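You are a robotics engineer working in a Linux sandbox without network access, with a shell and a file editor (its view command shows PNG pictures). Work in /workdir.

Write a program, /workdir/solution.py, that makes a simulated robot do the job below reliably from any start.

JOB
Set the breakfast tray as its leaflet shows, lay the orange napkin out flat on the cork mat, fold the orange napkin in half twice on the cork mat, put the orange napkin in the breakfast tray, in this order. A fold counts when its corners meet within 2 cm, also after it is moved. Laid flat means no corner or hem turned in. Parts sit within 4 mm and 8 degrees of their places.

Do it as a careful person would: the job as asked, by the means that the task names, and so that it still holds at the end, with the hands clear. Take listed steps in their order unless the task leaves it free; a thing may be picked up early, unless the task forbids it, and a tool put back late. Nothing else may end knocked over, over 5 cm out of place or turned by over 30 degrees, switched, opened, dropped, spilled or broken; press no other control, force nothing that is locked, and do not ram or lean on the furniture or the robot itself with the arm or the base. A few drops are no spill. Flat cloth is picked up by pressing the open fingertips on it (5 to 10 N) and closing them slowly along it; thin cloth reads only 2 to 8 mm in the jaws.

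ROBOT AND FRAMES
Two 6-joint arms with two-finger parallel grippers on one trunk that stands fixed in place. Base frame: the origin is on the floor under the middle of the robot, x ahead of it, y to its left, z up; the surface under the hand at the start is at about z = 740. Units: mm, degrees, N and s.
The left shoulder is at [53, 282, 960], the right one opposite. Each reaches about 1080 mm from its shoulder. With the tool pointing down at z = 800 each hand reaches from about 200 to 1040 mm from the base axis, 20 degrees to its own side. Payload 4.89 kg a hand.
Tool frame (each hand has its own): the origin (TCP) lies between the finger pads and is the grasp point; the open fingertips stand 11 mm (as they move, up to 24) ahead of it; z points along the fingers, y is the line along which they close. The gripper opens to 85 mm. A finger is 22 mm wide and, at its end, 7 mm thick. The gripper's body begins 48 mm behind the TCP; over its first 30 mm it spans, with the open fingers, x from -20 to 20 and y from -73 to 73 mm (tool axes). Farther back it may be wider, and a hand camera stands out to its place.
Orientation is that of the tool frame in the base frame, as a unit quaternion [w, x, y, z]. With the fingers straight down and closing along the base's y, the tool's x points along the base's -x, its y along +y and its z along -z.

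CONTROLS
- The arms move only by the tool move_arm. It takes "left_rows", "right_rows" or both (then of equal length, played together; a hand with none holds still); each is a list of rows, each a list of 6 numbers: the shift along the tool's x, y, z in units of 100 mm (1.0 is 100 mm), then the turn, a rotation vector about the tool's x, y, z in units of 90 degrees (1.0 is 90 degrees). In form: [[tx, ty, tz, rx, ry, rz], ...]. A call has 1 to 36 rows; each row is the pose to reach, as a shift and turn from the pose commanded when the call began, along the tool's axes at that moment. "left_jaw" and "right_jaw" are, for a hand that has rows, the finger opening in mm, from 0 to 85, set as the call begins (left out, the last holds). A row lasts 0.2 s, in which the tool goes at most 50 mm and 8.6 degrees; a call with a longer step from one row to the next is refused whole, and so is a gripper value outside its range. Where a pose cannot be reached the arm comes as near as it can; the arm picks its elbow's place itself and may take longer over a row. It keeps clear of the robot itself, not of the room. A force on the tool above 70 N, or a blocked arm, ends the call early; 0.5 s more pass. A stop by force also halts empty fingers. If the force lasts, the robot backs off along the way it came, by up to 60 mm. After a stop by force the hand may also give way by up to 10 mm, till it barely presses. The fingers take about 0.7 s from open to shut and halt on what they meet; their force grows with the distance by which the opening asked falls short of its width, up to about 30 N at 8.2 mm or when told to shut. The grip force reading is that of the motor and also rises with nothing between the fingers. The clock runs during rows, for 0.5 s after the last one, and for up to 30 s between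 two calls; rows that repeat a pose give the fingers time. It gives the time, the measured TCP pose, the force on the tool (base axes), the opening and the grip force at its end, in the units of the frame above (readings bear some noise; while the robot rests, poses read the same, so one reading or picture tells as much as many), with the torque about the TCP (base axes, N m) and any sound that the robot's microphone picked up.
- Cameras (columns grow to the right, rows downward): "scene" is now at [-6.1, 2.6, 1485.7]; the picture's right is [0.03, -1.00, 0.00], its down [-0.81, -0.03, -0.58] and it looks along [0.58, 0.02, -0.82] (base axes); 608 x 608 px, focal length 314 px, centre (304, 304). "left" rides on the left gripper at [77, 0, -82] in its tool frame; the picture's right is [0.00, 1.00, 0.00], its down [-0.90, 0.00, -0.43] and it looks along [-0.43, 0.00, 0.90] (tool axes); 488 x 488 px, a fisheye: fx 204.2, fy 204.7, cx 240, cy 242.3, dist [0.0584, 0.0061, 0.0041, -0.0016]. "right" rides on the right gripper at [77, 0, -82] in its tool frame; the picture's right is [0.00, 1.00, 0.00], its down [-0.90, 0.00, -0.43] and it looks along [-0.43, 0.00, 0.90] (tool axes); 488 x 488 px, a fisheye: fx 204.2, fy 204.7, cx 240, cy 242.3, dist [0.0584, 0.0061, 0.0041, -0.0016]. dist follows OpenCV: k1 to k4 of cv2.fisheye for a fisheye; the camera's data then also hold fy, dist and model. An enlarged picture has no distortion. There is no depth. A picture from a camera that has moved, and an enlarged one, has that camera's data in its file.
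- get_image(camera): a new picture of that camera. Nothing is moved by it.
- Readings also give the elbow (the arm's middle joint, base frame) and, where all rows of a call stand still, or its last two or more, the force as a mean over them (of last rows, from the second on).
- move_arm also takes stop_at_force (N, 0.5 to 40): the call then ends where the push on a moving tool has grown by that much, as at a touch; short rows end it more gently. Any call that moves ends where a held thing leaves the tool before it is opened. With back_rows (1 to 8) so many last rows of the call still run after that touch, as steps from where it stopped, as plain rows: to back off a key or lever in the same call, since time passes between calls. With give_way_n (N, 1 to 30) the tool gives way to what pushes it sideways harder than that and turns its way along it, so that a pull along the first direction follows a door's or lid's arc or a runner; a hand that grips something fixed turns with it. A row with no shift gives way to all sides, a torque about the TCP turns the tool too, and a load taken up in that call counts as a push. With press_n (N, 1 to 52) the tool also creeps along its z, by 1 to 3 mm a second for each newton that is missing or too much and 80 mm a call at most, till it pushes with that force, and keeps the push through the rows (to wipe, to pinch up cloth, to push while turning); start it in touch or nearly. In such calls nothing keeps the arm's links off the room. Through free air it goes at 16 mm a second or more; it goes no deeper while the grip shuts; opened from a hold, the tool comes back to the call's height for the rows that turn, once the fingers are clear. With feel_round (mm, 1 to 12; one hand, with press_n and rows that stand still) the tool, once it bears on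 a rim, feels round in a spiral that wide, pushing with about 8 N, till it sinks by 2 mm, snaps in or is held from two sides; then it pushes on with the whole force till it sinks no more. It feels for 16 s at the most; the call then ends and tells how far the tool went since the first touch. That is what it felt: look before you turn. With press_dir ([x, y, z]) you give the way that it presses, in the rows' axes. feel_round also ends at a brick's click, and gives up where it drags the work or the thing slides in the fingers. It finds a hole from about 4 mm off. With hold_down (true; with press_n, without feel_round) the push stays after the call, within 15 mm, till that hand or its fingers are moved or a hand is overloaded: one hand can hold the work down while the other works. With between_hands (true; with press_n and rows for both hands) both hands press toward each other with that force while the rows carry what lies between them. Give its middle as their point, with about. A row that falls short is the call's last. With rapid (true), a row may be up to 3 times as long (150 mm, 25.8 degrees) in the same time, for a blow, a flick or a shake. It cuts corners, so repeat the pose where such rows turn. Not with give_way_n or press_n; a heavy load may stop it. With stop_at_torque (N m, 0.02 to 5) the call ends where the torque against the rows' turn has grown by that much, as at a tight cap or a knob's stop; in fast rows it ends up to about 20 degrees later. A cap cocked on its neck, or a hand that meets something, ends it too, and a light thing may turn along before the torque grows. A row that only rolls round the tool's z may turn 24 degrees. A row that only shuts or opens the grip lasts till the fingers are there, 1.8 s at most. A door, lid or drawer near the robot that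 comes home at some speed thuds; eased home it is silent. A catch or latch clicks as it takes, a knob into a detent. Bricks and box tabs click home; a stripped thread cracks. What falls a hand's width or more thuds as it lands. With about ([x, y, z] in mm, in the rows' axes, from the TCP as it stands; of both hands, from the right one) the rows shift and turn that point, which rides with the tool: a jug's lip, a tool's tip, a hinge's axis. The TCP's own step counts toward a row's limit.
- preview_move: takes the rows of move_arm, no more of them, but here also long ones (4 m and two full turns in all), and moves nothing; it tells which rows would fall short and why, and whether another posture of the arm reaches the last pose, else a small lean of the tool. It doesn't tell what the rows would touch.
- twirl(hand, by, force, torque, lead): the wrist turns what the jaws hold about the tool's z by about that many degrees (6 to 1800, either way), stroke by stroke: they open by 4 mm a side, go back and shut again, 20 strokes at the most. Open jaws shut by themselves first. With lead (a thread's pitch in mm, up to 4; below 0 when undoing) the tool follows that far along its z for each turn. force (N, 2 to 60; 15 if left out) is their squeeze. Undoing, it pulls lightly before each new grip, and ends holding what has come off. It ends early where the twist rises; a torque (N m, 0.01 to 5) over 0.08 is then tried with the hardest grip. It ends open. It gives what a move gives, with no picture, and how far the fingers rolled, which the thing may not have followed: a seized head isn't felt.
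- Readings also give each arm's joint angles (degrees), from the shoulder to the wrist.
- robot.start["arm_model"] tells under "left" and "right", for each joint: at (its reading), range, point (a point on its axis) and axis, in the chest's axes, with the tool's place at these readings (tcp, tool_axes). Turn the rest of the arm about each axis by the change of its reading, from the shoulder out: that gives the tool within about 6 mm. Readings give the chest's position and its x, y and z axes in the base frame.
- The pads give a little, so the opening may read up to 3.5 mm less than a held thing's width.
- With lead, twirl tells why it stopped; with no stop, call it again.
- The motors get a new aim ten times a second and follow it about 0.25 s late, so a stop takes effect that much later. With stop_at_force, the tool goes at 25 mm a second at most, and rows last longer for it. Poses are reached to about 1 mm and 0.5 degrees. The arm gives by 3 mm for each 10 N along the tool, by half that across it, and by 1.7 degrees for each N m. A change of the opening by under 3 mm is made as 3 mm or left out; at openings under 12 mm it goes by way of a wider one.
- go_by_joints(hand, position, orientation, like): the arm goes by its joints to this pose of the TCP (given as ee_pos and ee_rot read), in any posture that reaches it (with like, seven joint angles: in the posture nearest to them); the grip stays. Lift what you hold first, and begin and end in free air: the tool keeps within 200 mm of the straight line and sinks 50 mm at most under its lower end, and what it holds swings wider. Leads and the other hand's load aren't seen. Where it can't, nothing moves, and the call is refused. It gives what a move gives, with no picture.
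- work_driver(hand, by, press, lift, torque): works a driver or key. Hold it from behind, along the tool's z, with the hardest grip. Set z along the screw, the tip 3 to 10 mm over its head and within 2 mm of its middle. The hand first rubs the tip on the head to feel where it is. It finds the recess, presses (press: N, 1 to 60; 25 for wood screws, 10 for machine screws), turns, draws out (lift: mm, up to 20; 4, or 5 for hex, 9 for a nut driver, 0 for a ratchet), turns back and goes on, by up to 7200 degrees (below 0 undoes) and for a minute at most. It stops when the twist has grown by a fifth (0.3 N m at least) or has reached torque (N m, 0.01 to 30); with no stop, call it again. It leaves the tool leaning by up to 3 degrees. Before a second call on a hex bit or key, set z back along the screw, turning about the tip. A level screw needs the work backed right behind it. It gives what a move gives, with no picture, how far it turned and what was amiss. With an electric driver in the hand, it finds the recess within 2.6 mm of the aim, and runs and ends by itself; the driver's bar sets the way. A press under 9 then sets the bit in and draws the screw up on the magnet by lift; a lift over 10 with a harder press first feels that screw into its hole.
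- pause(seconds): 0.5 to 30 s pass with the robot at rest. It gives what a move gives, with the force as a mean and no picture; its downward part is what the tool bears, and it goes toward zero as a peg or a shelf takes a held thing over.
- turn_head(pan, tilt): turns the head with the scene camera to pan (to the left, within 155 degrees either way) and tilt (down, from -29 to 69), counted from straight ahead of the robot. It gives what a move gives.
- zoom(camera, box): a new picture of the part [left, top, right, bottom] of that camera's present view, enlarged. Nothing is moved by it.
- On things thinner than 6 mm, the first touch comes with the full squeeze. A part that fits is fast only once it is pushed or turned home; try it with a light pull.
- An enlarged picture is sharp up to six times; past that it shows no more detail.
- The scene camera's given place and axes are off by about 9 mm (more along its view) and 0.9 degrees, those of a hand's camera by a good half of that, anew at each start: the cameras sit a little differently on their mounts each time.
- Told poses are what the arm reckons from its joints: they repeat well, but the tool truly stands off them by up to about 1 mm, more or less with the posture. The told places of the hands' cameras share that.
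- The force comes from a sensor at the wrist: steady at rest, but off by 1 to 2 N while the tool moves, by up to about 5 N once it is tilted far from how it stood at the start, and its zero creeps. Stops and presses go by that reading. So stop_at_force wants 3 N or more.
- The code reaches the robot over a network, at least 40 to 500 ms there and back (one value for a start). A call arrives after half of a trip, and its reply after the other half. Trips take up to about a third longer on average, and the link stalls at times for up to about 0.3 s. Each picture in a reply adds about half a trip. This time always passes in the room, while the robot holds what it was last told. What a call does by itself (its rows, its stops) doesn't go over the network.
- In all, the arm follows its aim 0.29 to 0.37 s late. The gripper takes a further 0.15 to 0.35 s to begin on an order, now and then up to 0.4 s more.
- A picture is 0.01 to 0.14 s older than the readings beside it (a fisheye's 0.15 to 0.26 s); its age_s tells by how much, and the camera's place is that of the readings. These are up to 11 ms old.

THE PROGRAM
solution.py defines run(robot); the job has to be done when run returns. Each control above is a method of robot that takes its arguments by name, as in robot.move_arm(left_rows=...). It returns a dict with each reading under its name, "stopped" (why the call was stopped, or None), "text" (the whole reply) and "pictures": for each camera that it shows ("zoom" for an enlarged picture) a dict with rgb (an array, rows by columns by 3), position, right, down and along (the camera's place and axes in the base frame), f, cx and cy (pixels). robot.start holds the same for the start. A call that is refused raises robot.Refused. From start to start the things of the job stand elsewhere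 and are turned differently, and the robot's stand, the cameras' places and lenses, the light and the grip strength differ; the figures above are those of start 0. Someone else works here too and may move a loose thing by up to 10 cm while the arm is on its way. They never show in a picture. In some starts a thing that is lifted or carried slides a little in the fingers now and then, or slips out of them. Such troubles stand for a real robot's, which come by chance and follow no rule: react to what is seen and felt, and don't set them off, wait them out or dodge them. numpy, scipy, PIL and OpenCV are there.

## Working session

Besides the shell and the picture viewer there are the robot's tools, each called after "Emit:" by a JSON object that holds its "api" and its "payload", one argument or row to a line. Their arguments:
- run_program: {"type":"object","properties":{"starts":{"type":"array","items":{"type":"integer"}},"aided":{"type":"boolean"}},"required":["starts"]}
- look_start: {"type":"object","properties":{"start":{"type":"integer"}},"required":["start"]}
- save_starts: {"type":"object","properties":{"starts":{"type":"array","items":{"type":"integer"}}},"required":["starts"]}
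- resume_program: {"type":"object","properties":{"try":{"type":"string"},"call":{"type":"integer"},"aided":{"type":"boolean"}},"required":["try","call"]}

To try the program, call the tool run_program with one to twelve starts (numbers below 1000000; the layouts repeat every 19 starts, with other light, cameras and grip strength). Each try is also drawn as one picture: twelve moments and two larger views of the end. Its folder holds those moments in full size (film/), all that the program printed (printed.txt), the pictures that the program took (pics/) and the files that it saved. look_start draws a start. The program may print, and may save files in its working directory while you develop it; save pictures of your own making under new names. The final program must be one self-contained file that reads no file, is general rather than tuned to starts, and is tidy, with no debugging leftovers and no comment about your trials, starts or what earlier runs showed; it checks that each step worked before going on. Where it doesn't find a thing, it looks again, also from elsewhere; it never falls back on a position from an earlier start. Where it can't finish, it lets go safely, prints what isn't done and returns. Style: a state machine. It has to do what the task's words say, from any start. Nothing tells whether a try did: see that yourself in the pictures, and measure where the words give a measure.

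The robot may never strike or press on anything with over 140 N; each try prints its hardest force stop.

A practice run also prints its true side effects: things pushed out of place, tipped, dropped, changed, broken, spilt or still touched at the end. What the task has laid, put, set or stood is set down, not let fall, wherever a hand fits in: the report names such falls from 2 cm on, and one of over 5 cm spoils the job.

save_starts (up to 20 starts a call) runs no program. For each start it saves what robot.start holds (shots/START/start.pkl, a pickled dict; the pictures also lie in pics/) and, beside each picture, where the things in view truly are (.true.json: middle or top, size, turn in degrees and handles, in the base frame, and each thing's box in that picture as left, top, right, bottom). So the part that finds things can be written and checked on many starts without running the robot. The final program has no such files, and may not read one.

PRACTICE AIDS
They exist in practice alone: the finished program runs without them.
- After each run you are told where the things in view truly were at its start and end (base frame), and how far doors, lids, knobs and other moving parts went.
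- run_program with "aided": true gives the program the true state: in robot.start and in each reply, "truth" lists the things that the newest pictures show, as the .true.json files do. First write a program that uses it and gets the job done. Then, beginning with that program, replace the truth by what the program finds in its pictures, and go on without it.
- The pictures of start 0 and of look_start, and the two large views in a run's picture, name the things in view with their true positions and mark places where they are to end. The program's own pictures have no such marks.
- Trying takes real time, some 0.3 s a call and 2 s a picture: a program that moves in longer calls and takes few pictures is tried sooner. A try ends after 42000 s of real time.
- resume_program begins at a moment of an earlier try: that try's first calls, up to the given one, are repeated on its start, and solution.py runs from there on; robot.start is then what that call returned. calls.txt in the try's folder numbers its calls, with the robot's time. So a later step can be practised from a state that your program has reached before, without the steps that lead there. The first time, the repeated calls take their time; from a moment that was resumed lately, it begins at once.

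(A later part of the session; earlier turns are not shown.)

```bash
cd /workdir; ls; ls dev; wc -l dev/p*.py; cat mk mf rs
```

```text
__pycache__
cr.py
dev
dr.py
f2.py
fd.py
fl.py
lg
mf
mk
mont.py
pics
pn.py
rs
runs
shots
sm.py
solution.py
st
start0
story
dbg.py
e1.py
e2.py
e3.py
e4.py
e5.py
e6.py
e7.py
e8.py
e9.py
lp.py
old_p7.txt
old_p7b.txt
old_p7c.txt
old_p7d.txt
old_p7e.txt
old_p7f.txt
old_p7g.txt
p1_base.py
p2_see.py
p3_parts.py
p4_cloth.py
p5_body.py
p6_tray.py
p7_napkin.py
p9_main.py
res.py
t1.py
t10.py
t11.py
t12.py
t2.py
t3.py
t4.py
t5.py
t6.py
t7.py
t8.py
t9.py
tl.py
xlib.py
xs.py
  180 dev/p1_base.py
  133 dev/p2_see.py
  190 dev/p3_parts.py
  121 dev/p4_cloth.py
  203 dev/p5_body.py
  311 dev/p6_tray.py
  508 dev/p7_napkin.py
   11 dev/p9_main.py
 1657 total
#!/bin/bash
cd /workdir/dev; cat "$@" > ../solution.py; python3 -m py_compile ../solution.py; date
#!/bin/bash
# full job with logging
cd /workdir; ./mk p1_base.py p2_see.py p3_parts.py p4_cloth.py p5_body.py p6_tray.py p7_napkin.py dbg.py e9.py
#!/bin/bash
# ./rs TRYDIR driver.py : builds solution.py for resume_program with that try's calibration
cd /workdir
python3 - "$1" <<'P'
import pickle,sys
e,m,t=pickle.load(open('runs/%s/cal.pkl'%sys.argv[1],'rb'))
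open('dev/res.py','w').write(f'''
def resumed(robot,cls=None):
    spy=Spy(robot); job=(cls or NapkinServing)(Body(spy)); job.waiting=[]
    e={{k:np.array(v) for k,v in {({k:v.tolist() for k,v in e.items()})}.items()}}
    job.body.errors.update(e); job.mat=Slab(MAT_SIZE,*{m.tolist()}); job.tray=Slab(TRAY_SIZE,*{t.tolist()}); job.facing=0.7*job.mat.yaw
    pickle.dump((e,job.mat.place,job.tray.place),open('cal.pkl','wb'))
    for h in SIDE:
        if 0.4<job.body.opening(h)<12:
            p=job.body.pose(h); job.holds[h]=Hold(p.p+24*p.R[:,2],wrap(yaw_of(p)))
    job.cloth=Cloth(circle(job.mat.point(0,0,MAT_Z),100)); job.napkin=job.cloth.centre
    return spy,job
''')
P
./mk p1_base.py p2_see.py p3_parts.py p4_cloth.py p5_body.py p6_tray.py p7_napkin.py dbg.py res.py $2
```

```bash
cd /workdir/dev; cat p1_base.py p2_see.py
```

```text
"""Sets the breakfast tray, then spreads, folds and serves the napkin.

Lengths are in mm, angles in degrees, and places in the robot's base frame.
"""
import itertools
from collections import Counter, namedtuple

import cv2
import numpy as np
from scipy.optimize import least_squares
from scipy.spatial.transform import Rotation

UP = np.array([0.0, 0.0, 1.0])
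SIDE = {"left": 1, "right": -1}
OTHER = {"left": "right", "right": "left"}

TABLE_Z = 740.0
MAT_SIZE = (380.0, 380.0, 3.0)
TRAY_SIZE = (240.0, 330.0, 24.0)
MAT_Z = TABLE_Z + MAT_SIZE[2]
TRAY_FLOOR_Z = TABLE_Z + 6.0
TRAY_RIM_Z = TABLE_Z + TRAY_SIZE[2]

Pose = namedtuple("Pose", "p R")
# tip: where the fingertips are; slant: how far the fingers point to the left of the heading `yaw`.
Hold = namedtuple("Hold", "tip yaw slant", defaults=(0.0,))


# ---------------------------------------------------------------- geometry

def vec(*values):
    return np.array(values, float)


def norm(v):
    return np.linalg.norm(v, axis=-1)


def unit(v):
    return v / np.maximum(norm(v), 1e-9)[..., None]


def at_height(p, z):
    return vec(p[0], p[1], z)


def level(v):
    return at_height(v, 0.0)


def heading(angle):
    a = np.radians(angle)
    return np.stack([np.cos(a), np.sin(a), np.zeros_like(a)], -1)


def bearing(v):
    return np.degrees(np.arctan2(v[..., 1], v[..., 0]))


def wrap(angle, period=360.0):
    return (angle + period / 2) % period - period / 2


def spin(axis, angle):
    return Rotation.from_rotvec(unit(axis) * np.radians(angle)).as_matrix()


def tool_down(yaw, tilt=0.0):
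    """Fingers down, or tilted toward the heading `yaw`; they close across it, with the camera behind."""
    return Rotation.from_euler("ZY", (yaw, 180.0 - tilt), degrees=True).as_matrix()


def circle(centre, radius, count=24):
    return centre + radius * heading(np.arange(count) * 360.0 / count)


class Slab:
    """A box that lies on the table; `ahead` and `left` are its own axes."""

    def __init__(self, size, x, y, yaw):
        self.size, self.place, self.yaw = size, vec(x, y, yaw), yaw
        self.centre = vec(x, y, TABLE_Z)
        self.ahead, self.left = heading(yaw), heading(yaw + 90.0)

    def point(self, ahead, left, z=TABLE_Z):
        return at_height(self.centre + ahead * self.ahead + left * self.left, z)

    def local(self, points):
        return (points - self.centre) @ np.column_stack([self.ahead, self.left])

    def outside_by(self, points):
        return (np.abs(self.local(points)) - vec(*self.size[:2]) / 2).max(-1)

    def vertices(self):
        a, b, h = self.size
        return np.array([self.point(i * a / 2, j * b / 2, TABLE_Z + k * h)
                         for i in (-1, 1) for j in (-1, 1) for k in (0, 1)])


# ----------------------------------------------------------------- cameras

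class View:
    """A picture with its camera; `error` (shift, turn) corrects the camera's told place."""

    def __init__(self, picture, error=(0.0,) * 6):
        self.picture, self.rgb = picture, picture["rgb"]
        told = np.column_stack([picture["right"], picture["down"], picture["along"]])
        self.position = picture["position"] + told @ error[:3]
        self.axes = told @ Rotation.from_rotvec(np.radians(error[3:])).as_matrix()
        self.focal = vec(picture["f"], picture.get("fy", picture["f"]))
        self.middle = vec(picture["cx"], picture["cy"])
        self.dist = picture.get("dist")

    def _bent(self, angle):
        return angle * np.polyval(np.r_[self.dist[::-1], 1.0], angle ** 2)

    def project(self, points):
        q = (points - self.position) @ self.axes
        if self.dist is None:
            return self.middle + self.focal * q[..., :2] / np.maximum(q[..., 2:], 1.0)
        angle = np.arctan2(norm(q[..., :2]), q[..., 2])
        return self.middle + self.focal * unit(q[..., :2]) * self._bent(angle)[..., None]

    def slopes(self, pixels):
        q = (pixels - self.middle) / self.focal
        if self.dist is None:
            return q
        angles = np.linspace(0.0, 1.5, 300)
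        return unit(q) * np.tan(np.interp(norm(q), self._bent(angles), angles))[..., None]

    def on_plane(self, pixels, z):
        rays = self.slopes(pixels) @ self.axes[:, :2].T + self.axes[:, 2]
        return self.position + rays * ((z - self.position[2]) / rays[..., 2:])

    def pixels_per_mm(self, z):
        """The scale, in the picture's middle, of things at this height."""
        return self.focal[0] * self.axes[2, 2] / (z - self.position[2])

    def holds(self, pixels, margin=2):
        return np.all((pixels >= margin) & (pixels < len(self.rgb) - margin), -1)

    def shows(self, points, margin=2):
        return self.holds(self.project(points), margin)

    def sample(self, image, points):
        return sample(image, self.project(points))

    def zoom_box(self, points):
        """The square of this view whose enlargement frames the points most tightly."""
        size = len(self.rgb)
        wanted = self.slopes(np.clip(self.project(points), 1, size - 1))
        centres = np.arange(8, size, 6)
        x, y, half = (g.ravel() for g in np.meshgrid(centres, centres, np.arange(20, size // 2, 5)))
        fits = (np.minimum(x, y) >= half) & (np.maximum(x, y) + half <= size)
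        boxes = np.column_stack([x - half, y - half, x + half, y + half])[fits]
        corners = self.slopes(boxes[:, [[0, 1], [2, 1], [0, 3], [2, 3]]])
        low, high = corners.min(1), corners.max(1)
        centre, span = (low + high) / 2, (high - low).max(1) / 2
        needed = np.maximum(wanted.max(0) - centre, centre - wanted.min(0)).max(1)
        return boxes[np.argmin(span + 20 * np.maximum(needed - span, 0))].tolist()


def sample(image, pixels):
    grid = np.float32(pixels if pixels.ndim == 3 else pixels[None])
    values = cv2.remap(image, grid[..., 0], grid[..., 1], cv2.INTER_LINEAR)
    return values if pixels.ndim == 3 else values[0]


class Plan:
    """A square grid on a level plane, to look at a picture from straight above."""

    def __init__(self, centre, half, step=1.0):
        self.origin, self.step = centre - vec(half, half, 0), step
        cells = np.arange(int(2 * half / step) + 1)
        self.points = self.point(np.stack(np.meshgrid(cells, cells), -1))

    def point(self, cells):
        return self.origin + self.step * (np.asarray(cells, float) @ np.eye(2, 3))


# ----------------------------------------------------- colours and outlines

class Colours:
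    """A picture's colours, with the cast of its grey surfaces taken out."""

    def __init__(self, rgb):
        image = cv2.GaussianBlur(np.float32(rgb), (0, 0), 0.8)
        high, low = image.max(-1), image.min(-1)
        grey = image[(high - low < 0.22 * high) & (high > 60) & (high < 245)]
        if len(grey) > 2000:
            image /= np.median(grey / grey.mean(1, keepdims=True), axis=0)
        self.hue, self.saturation, self.value = cv2.split(cv2.cvtColor(image, cv2.COLOR_RGB2HSV))
        self.image, self.light, self.warmth = image, image.mean(-1), image[..., 0] - image[..., 2]

    def mask(self, low_hue, high_hue, saturation):
        in_range = (self.hue - low_hue) % 360 < high_hue - low_hue
        return np.uint8(in_range & (self.saturation > saturation) & (self.value > 25))


def disc(radius):
    return cv2.getStructuringElement(cv2.MORPH_ELLIPSE, (2 * int(radius) + 1,) * 2)


def outlines(mask):
    found, _ = cv2.findContours(mask, cv2.RETR_EXTERNAL, cv2.CHAIN_APPROX_NONE)
    return sorted(found, key=cv2.contourArea, reverse=True)


def match_edges(view, image, vertices, reach, spacing=3.0):
    """Finds where `image` falls off within `reach` of a convex body's outline, its shaded foot left out.

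    Gives the outline points as weights on the vertices, their outward normals,
    the matching pixels, and the share of the outline that was matched.
    """
    pixels = view.project(vertices)
    hull = cv2.convexHull(np.float32(pixels), returnPoints=False).ravel()
    weights, normals = [], []
    for a, b in zip(hull, np.roll(hull, -1)):
        side = pixels[b] - pixels[a]
        count = int(np.clip(norm(side) / spacing, 1, 120))
        part = np.zeros((count, len(vertices)))
        part[:, b] = (np.arange(count) + 0.5) / count
        part[:, a] = 1 - part[:, b]
        normal = unit(vec(side[1], -side[0]))
        weights.append(part)
        normals.append(np.tile(normal * np.sign(normal @ (pixels[a] - pixels.mean(0))), (count, 1)))
    weights, normals = np.vstack(weights), np.vstack(normals)
    start = view.project(weights @ vertices)
    reach = max(1.5, reach * view.pixels_per_mm(vertices[:, 2].max()))
    steps = np.arange(-reach - 1, reach + 1.1, 0.5)
    fall = -np.gradient(sample(image, start[:, None] + steps[:, None] * normals[:, None]), axis=1)
    best = np.argmax(fall[:, 1:-1], axis=1) + 1
    before, peak, after = (fall[np.arange(len(best)), best + k] for k in (-1, 0, 1))
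    offset = steps[best] + 0.25 * (after - before) / np.maximum(2 * peak - before - after, 1e-6)
    found = start + offset[:, None] * normals
    heights = weights @ vertices[:, 2]
    clear = (heights > vertices[:, 2].max() - 4) | (heights > TABLE_Z + 20)
    good = clear & (peak > 1.5) & (peak >= np.maximum(before, after)) & view.holds(found, 4)
    return weights[good], normals[good], found[good], good.sum() / max(clear.sum(), 1)


def fit_outlines(model, start, spread, reaches):
    """Fits parameters so that the bodies of model(x) = [(view, image, vertices)] meet their edges.

    `spread` is how far each parameter is expected to stray from `start`.
    Gives the parameters and, for each body, the share of its outline that was seen.
    """
    x = start
    for reach in reaches:
        matches = [match_edges(*body, reach) for body in model(x)]

        def residuals(y):
            gaps = [np.sum((view.project(weights @ vertices) - pixels) * normals, 1)
                    for (view, _, vertices), (weights, normals, pixels, _) in zip(model(y), matches)]
            gaps = np.concatenate(gaps)
            soft = max(0.5, reach / 2)
            return np.r_[gaps / (1 + (gaps / soft) ** 2) ** 0.4, 2.0 * (y - start) / spread]

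        x = least_squares(residuals, x, x_scale=spread, max_nfev=12).x
    return x, [match_edges(*body, 0.7)[3] for body in model(x)]


# ------------------------------------------------------------ mat and tray

def find_slab(view, size, around, facing):
    """The wood- or cork-coloured rectangle of this size that the view shows, or None."""
    plan = Plan(at_height(around, TABLE_Z + size[2] / 2), 800, 3.0)
    mask = view.sample(Colours(view.rgb).mask(20, 50, 0.3), plan.points)
    mask = cv2.morphologyEx(cv2.morphologyEx(mask, cv2.MORPH_CLOSE, disc(1)), cv2.MORPH_OPEN, disc(11))
    best, least = None, 0.2
    for outline in outlines(mask):
        cell, sides, angle = cv2.minAreaRect(outline)
        if cv2.contourArea(outline) < 0.7 * sides[0] * sides[1]:
            continue
        yaw = facing + wrap(angle - facing, 90.0)
        if abs(wrap(yaw - angle, 180.0)) > 45:
            sides = sides[::-1]
        misfit = np.abs(np.log(vec(*sides) * plan.step / size[:2])).max()
        if misfit < least:
            best, least = Slab(size, *plan.point(cell)[:2], yaw), misfit
    return best


def refine_slab(view, slab, reaches=(12, 4, 1.5)):
    """The slab fitted to its edges in the view, and the share of them that was seen."""
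    warmth = Colours(view.rgb).warmth
    place, seen = fit_outlines(lambda x: [(view, warmth, Slab(slab.size, *x).vertices())],
                               slab.place, vec(30, 30, 8), reaches)
    return Slab(slab.size, *place), seen[0]


def calibrate(pictures, mat, tray):
    """Fits the cameras' mounting errors and both slabs to pictures [(camera, picture)].

    Gives the errors by camera, the mat, the tray, and how much of the worse seen outline was matched.
    """
    cameras = sorted({camera for camera, _ in pictures})
    warmths = [Colours(picture["rgb"]).warmth for _, picture in pictures]

    def unpack(x):
        return dict(zip(cameras, x[6:].reshape(-1, 6))), Slab(MAT_SIZE, *x[:3]), Slab(TRAY_SIZE, *x[3:6])

    def model(x):
        errors, *slabs = unpack(x)
        views = [View(picture, errors[camera]) for camera, picture in pictures]
        return [(view, warmth, slab.vertices()) for view, warmth in zip(views, warmths) for slab in slabs]

    start = np.r_[mat.place, tray.place, np.zeros(6 * len(cameras))]
    spread = np.r_[(30, 30, 5) * 2, (5, 5, 7, 0.6, 0.6, 0.6) * len(cameras)]
    x, seen = fit_outlines(model, start, spread, (22, 14, 7, 3, 1.5, 1))
    return (*unpack(x), min(max(seen[0::2]), max(seen[1::2])))
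```

```bash
cd /workdir/dev; cat p3_parts.py p4_cloth.py
```

```text
# ------------------------------------------------------------------- parts

# tips: the fingertips' height over the part's foot; hole: its place along the rack;
# seat: the height of its foot over the tray's floor. The order is the leaflet's.
Part = namedtuple("Part", "name kind tips hole seat")
PARTS = (
    Part("egg cup", "cup", 26.0, 81.0, 0.0),
    Part("boiled egg", "egg", 23.0, 81.0, 24.0),
    Part("jam jar", "jar", 22.0, 23.0, 0.0),
    Part("salt pot", "pot", 25.0, -31.0, 0.0),
    Part("pepper pot", "pot", 25.0, -83.5, 0.0),
)
RACK_LINE = -119.5
RACK_DEPTH = 10.0

# mark: the height of the round feature by which a thing is found; hues: that feature's colour.
Shape = namedtuple("Shape", "radius height mark hues")
SHAPES = {
    "cup": Shape(24.0, 46.0, 46.0, (195, 235, 0.35)),
    "egg": Shape(20.4, 54.0, 27.0, (19, 31.5, 0.25)),
    "jar": Shape(19.5, 45.0, 45.0, (43, 58, 0.3)),
    "pot": Shape(16.0, 56.0, 56.0, None),
}
CAP_HOLES_RADIUS = 5.6

Thing = namedtuple("Thing", "kind foot")


def seat_of(part, tray):
    return tray.point(part.hole, RACK_LINE, TRAY_FLOOR_Z + part.seat)


def feature_vertices(kind, foot):
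    """The egg's shell, or the top rim of any other thing."""
    shape = SHAPES[kind]
    if kind == "egg":
        a = np.linspace(0.0, np.pi, 21)
        profile = zip(shape.radius * np.sin(a) * (1 + 0.04 * np.cos(a)), shape.mark * (1 - np.cos(a)))
    else:
        profile = [(shape.radius, shape.height), (shape.radius, shape.height - (7 if kind == "jar" else 1))]
    return np.vstack([circle(foot + z * UP, radius, 36) for radius, z in profile])


def band_kernel(inner, outer, step):
    cells = np.arange(-int(outer / step), int(outer / step) + 1) * step
    radius = np.hypot(*np.meshgrid(cells, cells))
    band = np.float32((radius >= inner) & (radius <= outer))
    return band / band.sum()


def band_mean(image, inner, outer, step):
    return cv2.filter2D(np.float32(image), -1, band_kernel(inner, outer, step))


def peaks(score, plan, least, count):
    """The best few places of a score map, at least 25 mm apart."""
    score = score.copy()
    for _ in range(count):
        _, best, _, cell = cv2.minMaxLoc(score)
        if best < least:
            return
        yield plan.point(cell)
        cv2.circle(score, cell, int(25 / plan.step), 0, -1)


def feature_image(colours, kind):
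    if kind == "jar":
        return colours.image[..., 1] - colours.image[..., 2]
    return -colours.warmth if kind == "cup" else colours.warmth


def fit_coloured(view, colours, kind, foot):
    """The exact foot of a cup, egg or jar that stands at about this place, or None."""
    image, nearer = feature_image(colours, kind), unit(view.position - foot - SHAPES[kind].mark * UP)
    x, seen = fit_outlines(lambda x: [(view, image, feature_vertices(kind, foot + level(x) + x[2] * nearer))],
                           np.zeros(3), vec(10, 10, 3), (5, 2, 0.7))
    return foot + level(x) if seen[0] > 0.6 and abs(x[2]) < 22 else None


def blobs(view, colours, shape, around, half):
    """The feet, on the level of `around`, of round patches with the shape's size and colour."""
    plan = Plan(around + shape.mark * UP, half, 2.0)
    mask = view.sample(colours.mask(*shape.hues), plan.points)
    score = (band_mean(mask, 0, 0.9 * shape.radius, plan.step)
             - band_mean(mask, 1.25 * shape.radius, 1.7 * shape.radius, plan.step))
    return [at_height(place, around[2]) for place in peaks(score, plan, 0.55, 3)]


def find_coloured(view, colours, kind, around, half):
    """The foot of the cup, egg or jar that stands on the level of `around`, or None."""
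    feet = (fit_coloured(view, colours, kind, foot) for foot in blobs(view, colours, SHAPES[kind], around, half))
    return next((foot for foot in feet if foot is not None), None)


def find_fallen_egg(view, around, half):
    """The middle of an egg that lies on its side, and the bearing of its blunt end; or None."""
    colours, egg = Colours(view.rgb), SHAPES["egg"]
    shell = feature_vertices("egg", -egg.mark * UP) @ spin(heading(90), 90)

    def model(x):
        return [(view, colours.warmth, at_height(x, around[2] + egg.radius) + shell @ spin(UP, -x[2]))]

    def misfit(x):
        (_, image, vertices), = model(x)
        weights, _, pixels, _ = match_edges(view, image, vertices, 1.5)
        return np.mean(norm(view.project(weights @ vertices) - pixels))

    for foot in blobs(view, colours, egg._replace(mark=egg.radius), around, half):
        fits = [fit_outlines(model, at_height(foot, way), vec(10, 10, 60), (6, 3, 1)) for way in range(0, 360, 60)]
        good = [x for x, seen in fits if seen[0] > 0.65]
        if good:
            x = min(good, key=misfit)
            return at_height(x, around[2] + egg.radius), x[2]
    return None


def find_pots(view, colours, around, half):
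    """The feet of the pots on the level of `around`, known by the six holes in their caps."""
    shade = -np.log(colours.light + 10)
    plan = Plan(around + SHAPES["pot"].mark * UP, half, 0.7)
    x, y = np.meshgrid(*[np.arange(-12, 13) * plan.step] * 2)
    pattern = np.exp(-(np.hypot(x, y) - CAP_HOLES_RADIUS) ** 2 / 1.5 + 6j * np.arctan2(y, x))
    pattern /= np.abs(pattern).sum()
    top = view.sample(shade, plan.points)
    score = np.hypot(cv2.filter2D(top, -1, pattern.real), cv2.filter2D(top, -1, pattern.imag))
    rim = circle(np.zeros(3), CAP_HOLES_RADIUS, 72)
    feet = []
    for place in peaks(score, plan, 0.02, 30):
        centres = Plan(place, 1.0, 0.1).points.reshape(-1, 3)
        rings = view.sample(shade, centres[:, None] + rim).reshape(-1, 6, 12)
        holes = rings - np.roll(rings, 6, axis=2)
        centre, phase = np.unravel_index(np.argmax(holes.mean(1)), (len(centres), 12))
        depths = holes[centre, :, phase]
        if depths.min() > max(0.06, 0.45 * depths.mean()):
            feet.append(at_height(centres[centre], around[2]))
    return feet[:2]


def find_things(view, around, half, kinds=tuple(SHAPES)):
    """The things that stand upright on the level of `around`, within `half` of it."""
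    colours = Colours(view.rgb)
    things = []
    for kind in kinds:
        feet = (find_pots(view, colours, around, half) if kind == "pot"
                else [find_coloured(view, colours, kind, around, half)])
        things += [Thing(kind, foot) for foot in feet if foot is not None]
    return things


def nearest(things, kind, place, within):
    """The foot of the thing of this kind that is nearest to `place`, or None."""
    feet = [thing.foot for thing in things if thing.kind == kind and norm(level(thing.foot - place)) < within]
    return min(feet, key=lambda foot: norm(foot - place), default=None)


def stands_at(view, kind, place):
    colours = Colours(view.rgb)
    feet = find_pots(view, colours, place, 30) if kind == "pot" else [fit_coloured(view, colours, kind, place)]
    return any(foot is not None and norm(foot - place) < 3.5 for foot in feet)


def triangulate(sightings):
    """The point nearest to the rays [(view, a point on the ray)]."""
    rays = [unit(point - view.position) for view, point in sightings]
    across = [np.eye(3) - np.outer(ray, ray) for ray in rays]
    return np.linalg.solve(sum(across), sum(a @ point for a, (_, point) in zip(across, sightings)))


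def paleness(view, foot):
    """How light the side of a pot looks beside the table around it."""
    light = Colours(view.rgb).light
    facing = bearing(view.position - foot)
    wall = [foot + SHAPES["pot"].radius * heading(facing + turn) + z * UP
            for turn in range(-30, 31, 10) for z in range(8, 33, 4)]
    table = np.percentile(view.sample(light, circle(foot, 45)), 65)
    return float(np.median(view.sample(light, np.array(wall))) / table)


def room(points, things):
    """The least gap between the points and the things, seen from above."""
    return min((norm((points - thing.foot)[:, :2]).min() - SHAPES[thing.kind].radius for thing in things), default=99)


def finger_room(foot, yaw, opening, others, tray):
    """The least gap between the open fingers around `foot` and the other things or the tray's rim."""
    marks = np.array([foot + a * heading(yaw) + side * (opening / 2 + b) * heading(yaw + 90.0)
                      for a in (-11, 0, 11) for b in (0, 13) for side in (-1, 1)])
    return min(room(marks, others), np.abs(tray.outside_by(marks) + 4).min() + 2)



# ------------------------------------------------------------------ napkin

NAPKIN_SIDE = 292.0

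# inward: the bearing that halves the corner's angle; index: its place on the outline.
Corner = namedtuple("Corner", "tip inward angle index", defaults=(180.0, 0))


class Cloth:
    """The napkin's outline on the mat's level, as points 1 mm apart that run anticlockwise."""

    def __init__(self, outline):
        closed = np.vstack([outline, outline[:1]])
        if cv2.contourArea(np.float32(outline[:, :2]), oriented=True) < 0:
            closed = closed[::-1]
        along = np.r_[0, np.cumsum(norm(np.diff(closed, axis=0)))]
        self.outline = np.column_stack([np.interp(np.arange(along[-1]), along, c) for c in closed.T])
        flat = np.float32(self.outline[:, :2])
        moments = cv2.moments(flat)
        self.area = moments["m00"]
        self.centre = vec(moments["m10"] / self.area, moments["m01"] / self.area, outline[0, 2])

    def stretch(self, index, first, last):
        return self.outline[(index + np.linspace(first, last, abs(last - first) + 1).astype(int)) % len(self.outline)]

    def bends(self, span=24):
        """The inner angle at each point of the outline."""
        before, after = (np.roll(self.outline, k, axis=0) - self.outline for k in (span, -span))
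        return (bearing(before) - bearing(after)) % 360

    def corner(self, index):
        tip = self.outline[index]
        sides = [unit(self.stretch(index, 22 * k, 40 * k).mean(0) - self.stretch(index, 4 * k, 22 * k).mean(0))
                 for k in (-1, 1)]
        inward = unit(np.cross(UP, sides[1] - sides[0]))
        near = self.stretch(index, -10, 10)
        tip = tip + inward * ((near - tip) @ inward).min()
        return Corner(tip, bearing(inward), abs(wrap(bearing(sides[0]) - bearing(sides[1]))), index)

    def corners(self, widest=125):
        bends = self.bends()
        sharpest = np.min([np.roll(bends, k) for k in range(-18, 19)], axis=0)
        return [self.corner(index) for index in np.flatnonzero((bends == sharpest) & (bends < widest))]

    def farthest_corner(self, direction):
        """The corner that stands out most that way; sharp ones count as farther."""
        return self.corner(int(np.argmax(self.outline @ direction - 0.4 * np.maximum(self.bends(), 95))))

    def along_from(self, corner, distance):
        """The point of the outline that far on from a corner."""
        index = (corner.index + int(distance)) % len(self.outline)
        first, *_, last = near = self.stretch(index, -25, 25)
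        return Corner(near[10:-10].mean(0), bearing(last - first) + 90, self.bends(32)[index], index)

    def sides_by_hem(self, facing, depth):
        """Both sides' points at a depth from a whole, straight hem that faces roughly that way; or None."""
        turns = facing + np.arange(-60, 61)
        reach = heading(turns) @ self.outline.T
        depths = reach.max(1, keepdims=True) - reach
        best = np.argmax(np.maximum(14 - depths, 0).sum(1))
        hem = depths[best][depths[best] < 14]
        near = depths[best] - np.median(hem) < depth
        ends = [self.along_from(self.corner(index), 0) for index in np.flatnonzero(near != np.roll(near, 1))]
        if len(hem) < 0.65 * NAPKIN_SIDE or len(ends) != 2:
            return None
        square = all(abs(wrap(end.inward - turns[best] - 90, 180.0)) < 22 for end in ends)
        return ends if square and -32 < norm(ends[0].tip - ends[1].tip) - NAPKIN_SIDE < 22 else None

    def frame(self):
        """The corners, in turn, where the straight parts of a four-sided outline would meet."""
        yaw = cv2.minAreaRect(np.float32(self.outline[:, :2]))[2]
        marks = sorted(int(np.argmax(self.outline @ heading(yaw + turn))) for turn in (45, 135, 225, 315))
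        lines = []
        for mark, length in zip(marks, np.diff(marks, append=marks[0] + len(self.outline))):
            side = self.stretch(mark, int(0.12 * length), int(0.88 * length) + 2)
            dx, dy, x, y = cv2.fitLine(np.float32(side[:, :2]), cv2.DIST_L1, 0, 0.01, 0.01).ravel()
            lines.append(vec(-dy, dx, dy * x - dx * y))
        crossings = np.cross(np.roll(lines, 1, axis=0), lines)
        return np.array([at_height(p / (p[2] or 1e-9), self.centre[2]) for p in crossings])

    def gap_to(self, point):
        return norm(self.outline - point).min()

    def measures(self, short, long, bluntness):
        """Whether the outline is a rectangle with sides in these ranges and no corner cut off by more."""
        frame = self.frame()
        lengths = np.sort(norm(frame - np.roll(frame, 1, axis=0)))
        return (short[0] < lengths[0] and lengths[1] < short[1] and long[0] < lengths[2] and lengths[3] < long[1]
                and abs(norm(frame[0] - frame[2]) - norm(frame[1] - frame[3])) < 20
                and max(map(self.gap_to, frame)) < bluntness
                and self.area > 0.96 * cv2.contourArea(np.float32(frame[:, :2])))

    def edge_near(self, point, inward):
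        """The point, shifted along the bearing `inward` onto the outline."""
        nearby = self.outline[np.argsort(norm(self.outline - point))[:40]].mean(0)
        return Corner(point + (nearby - point) @ heading(inward) * heading(inward), inward)

    def middles(self):
        """The middles of the four sides, in turn."""
        tips = [self.outline[np.argmax(self.outline @ (corner - self.centre))] for corner in self.frame()]
        return [self.edge_near((first + last) / 2, bearing(last - first) + 90)
                for first, last in zip(tips, np.roll(tips, -1, axis=0))]

    def side_facing(self, direction):
        return max(self.middles(), key=lambda middle: middle.tip @ direction)

    def corner_facing(self, direction):
        return max(self.frame(), key=lambda corner: corner @ direction)


def find_cloth(view, around, half):
    """The largest orange patch within `half` of a place, or None."""
    plan = Plan(around, half, half / 500)
    mask = view.sample(255 * Colours(view.rgb).mask(-5, 24.5, 0.28), plan.points) > 127
    mask = cv2.morphologyEx(np.uint8(mask), cv2.MORPH_CLOSE, disc(2))
    found = outlines(cv2.morphologyEx(mask, cv2.MORPH_OPEN, disc(2)))
    if not found or cv2.contourArea(found[0]) * plan.step ** 2 < 400:
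        return None
    return Cloth(plan.point(found[0][::4, 0]))
```

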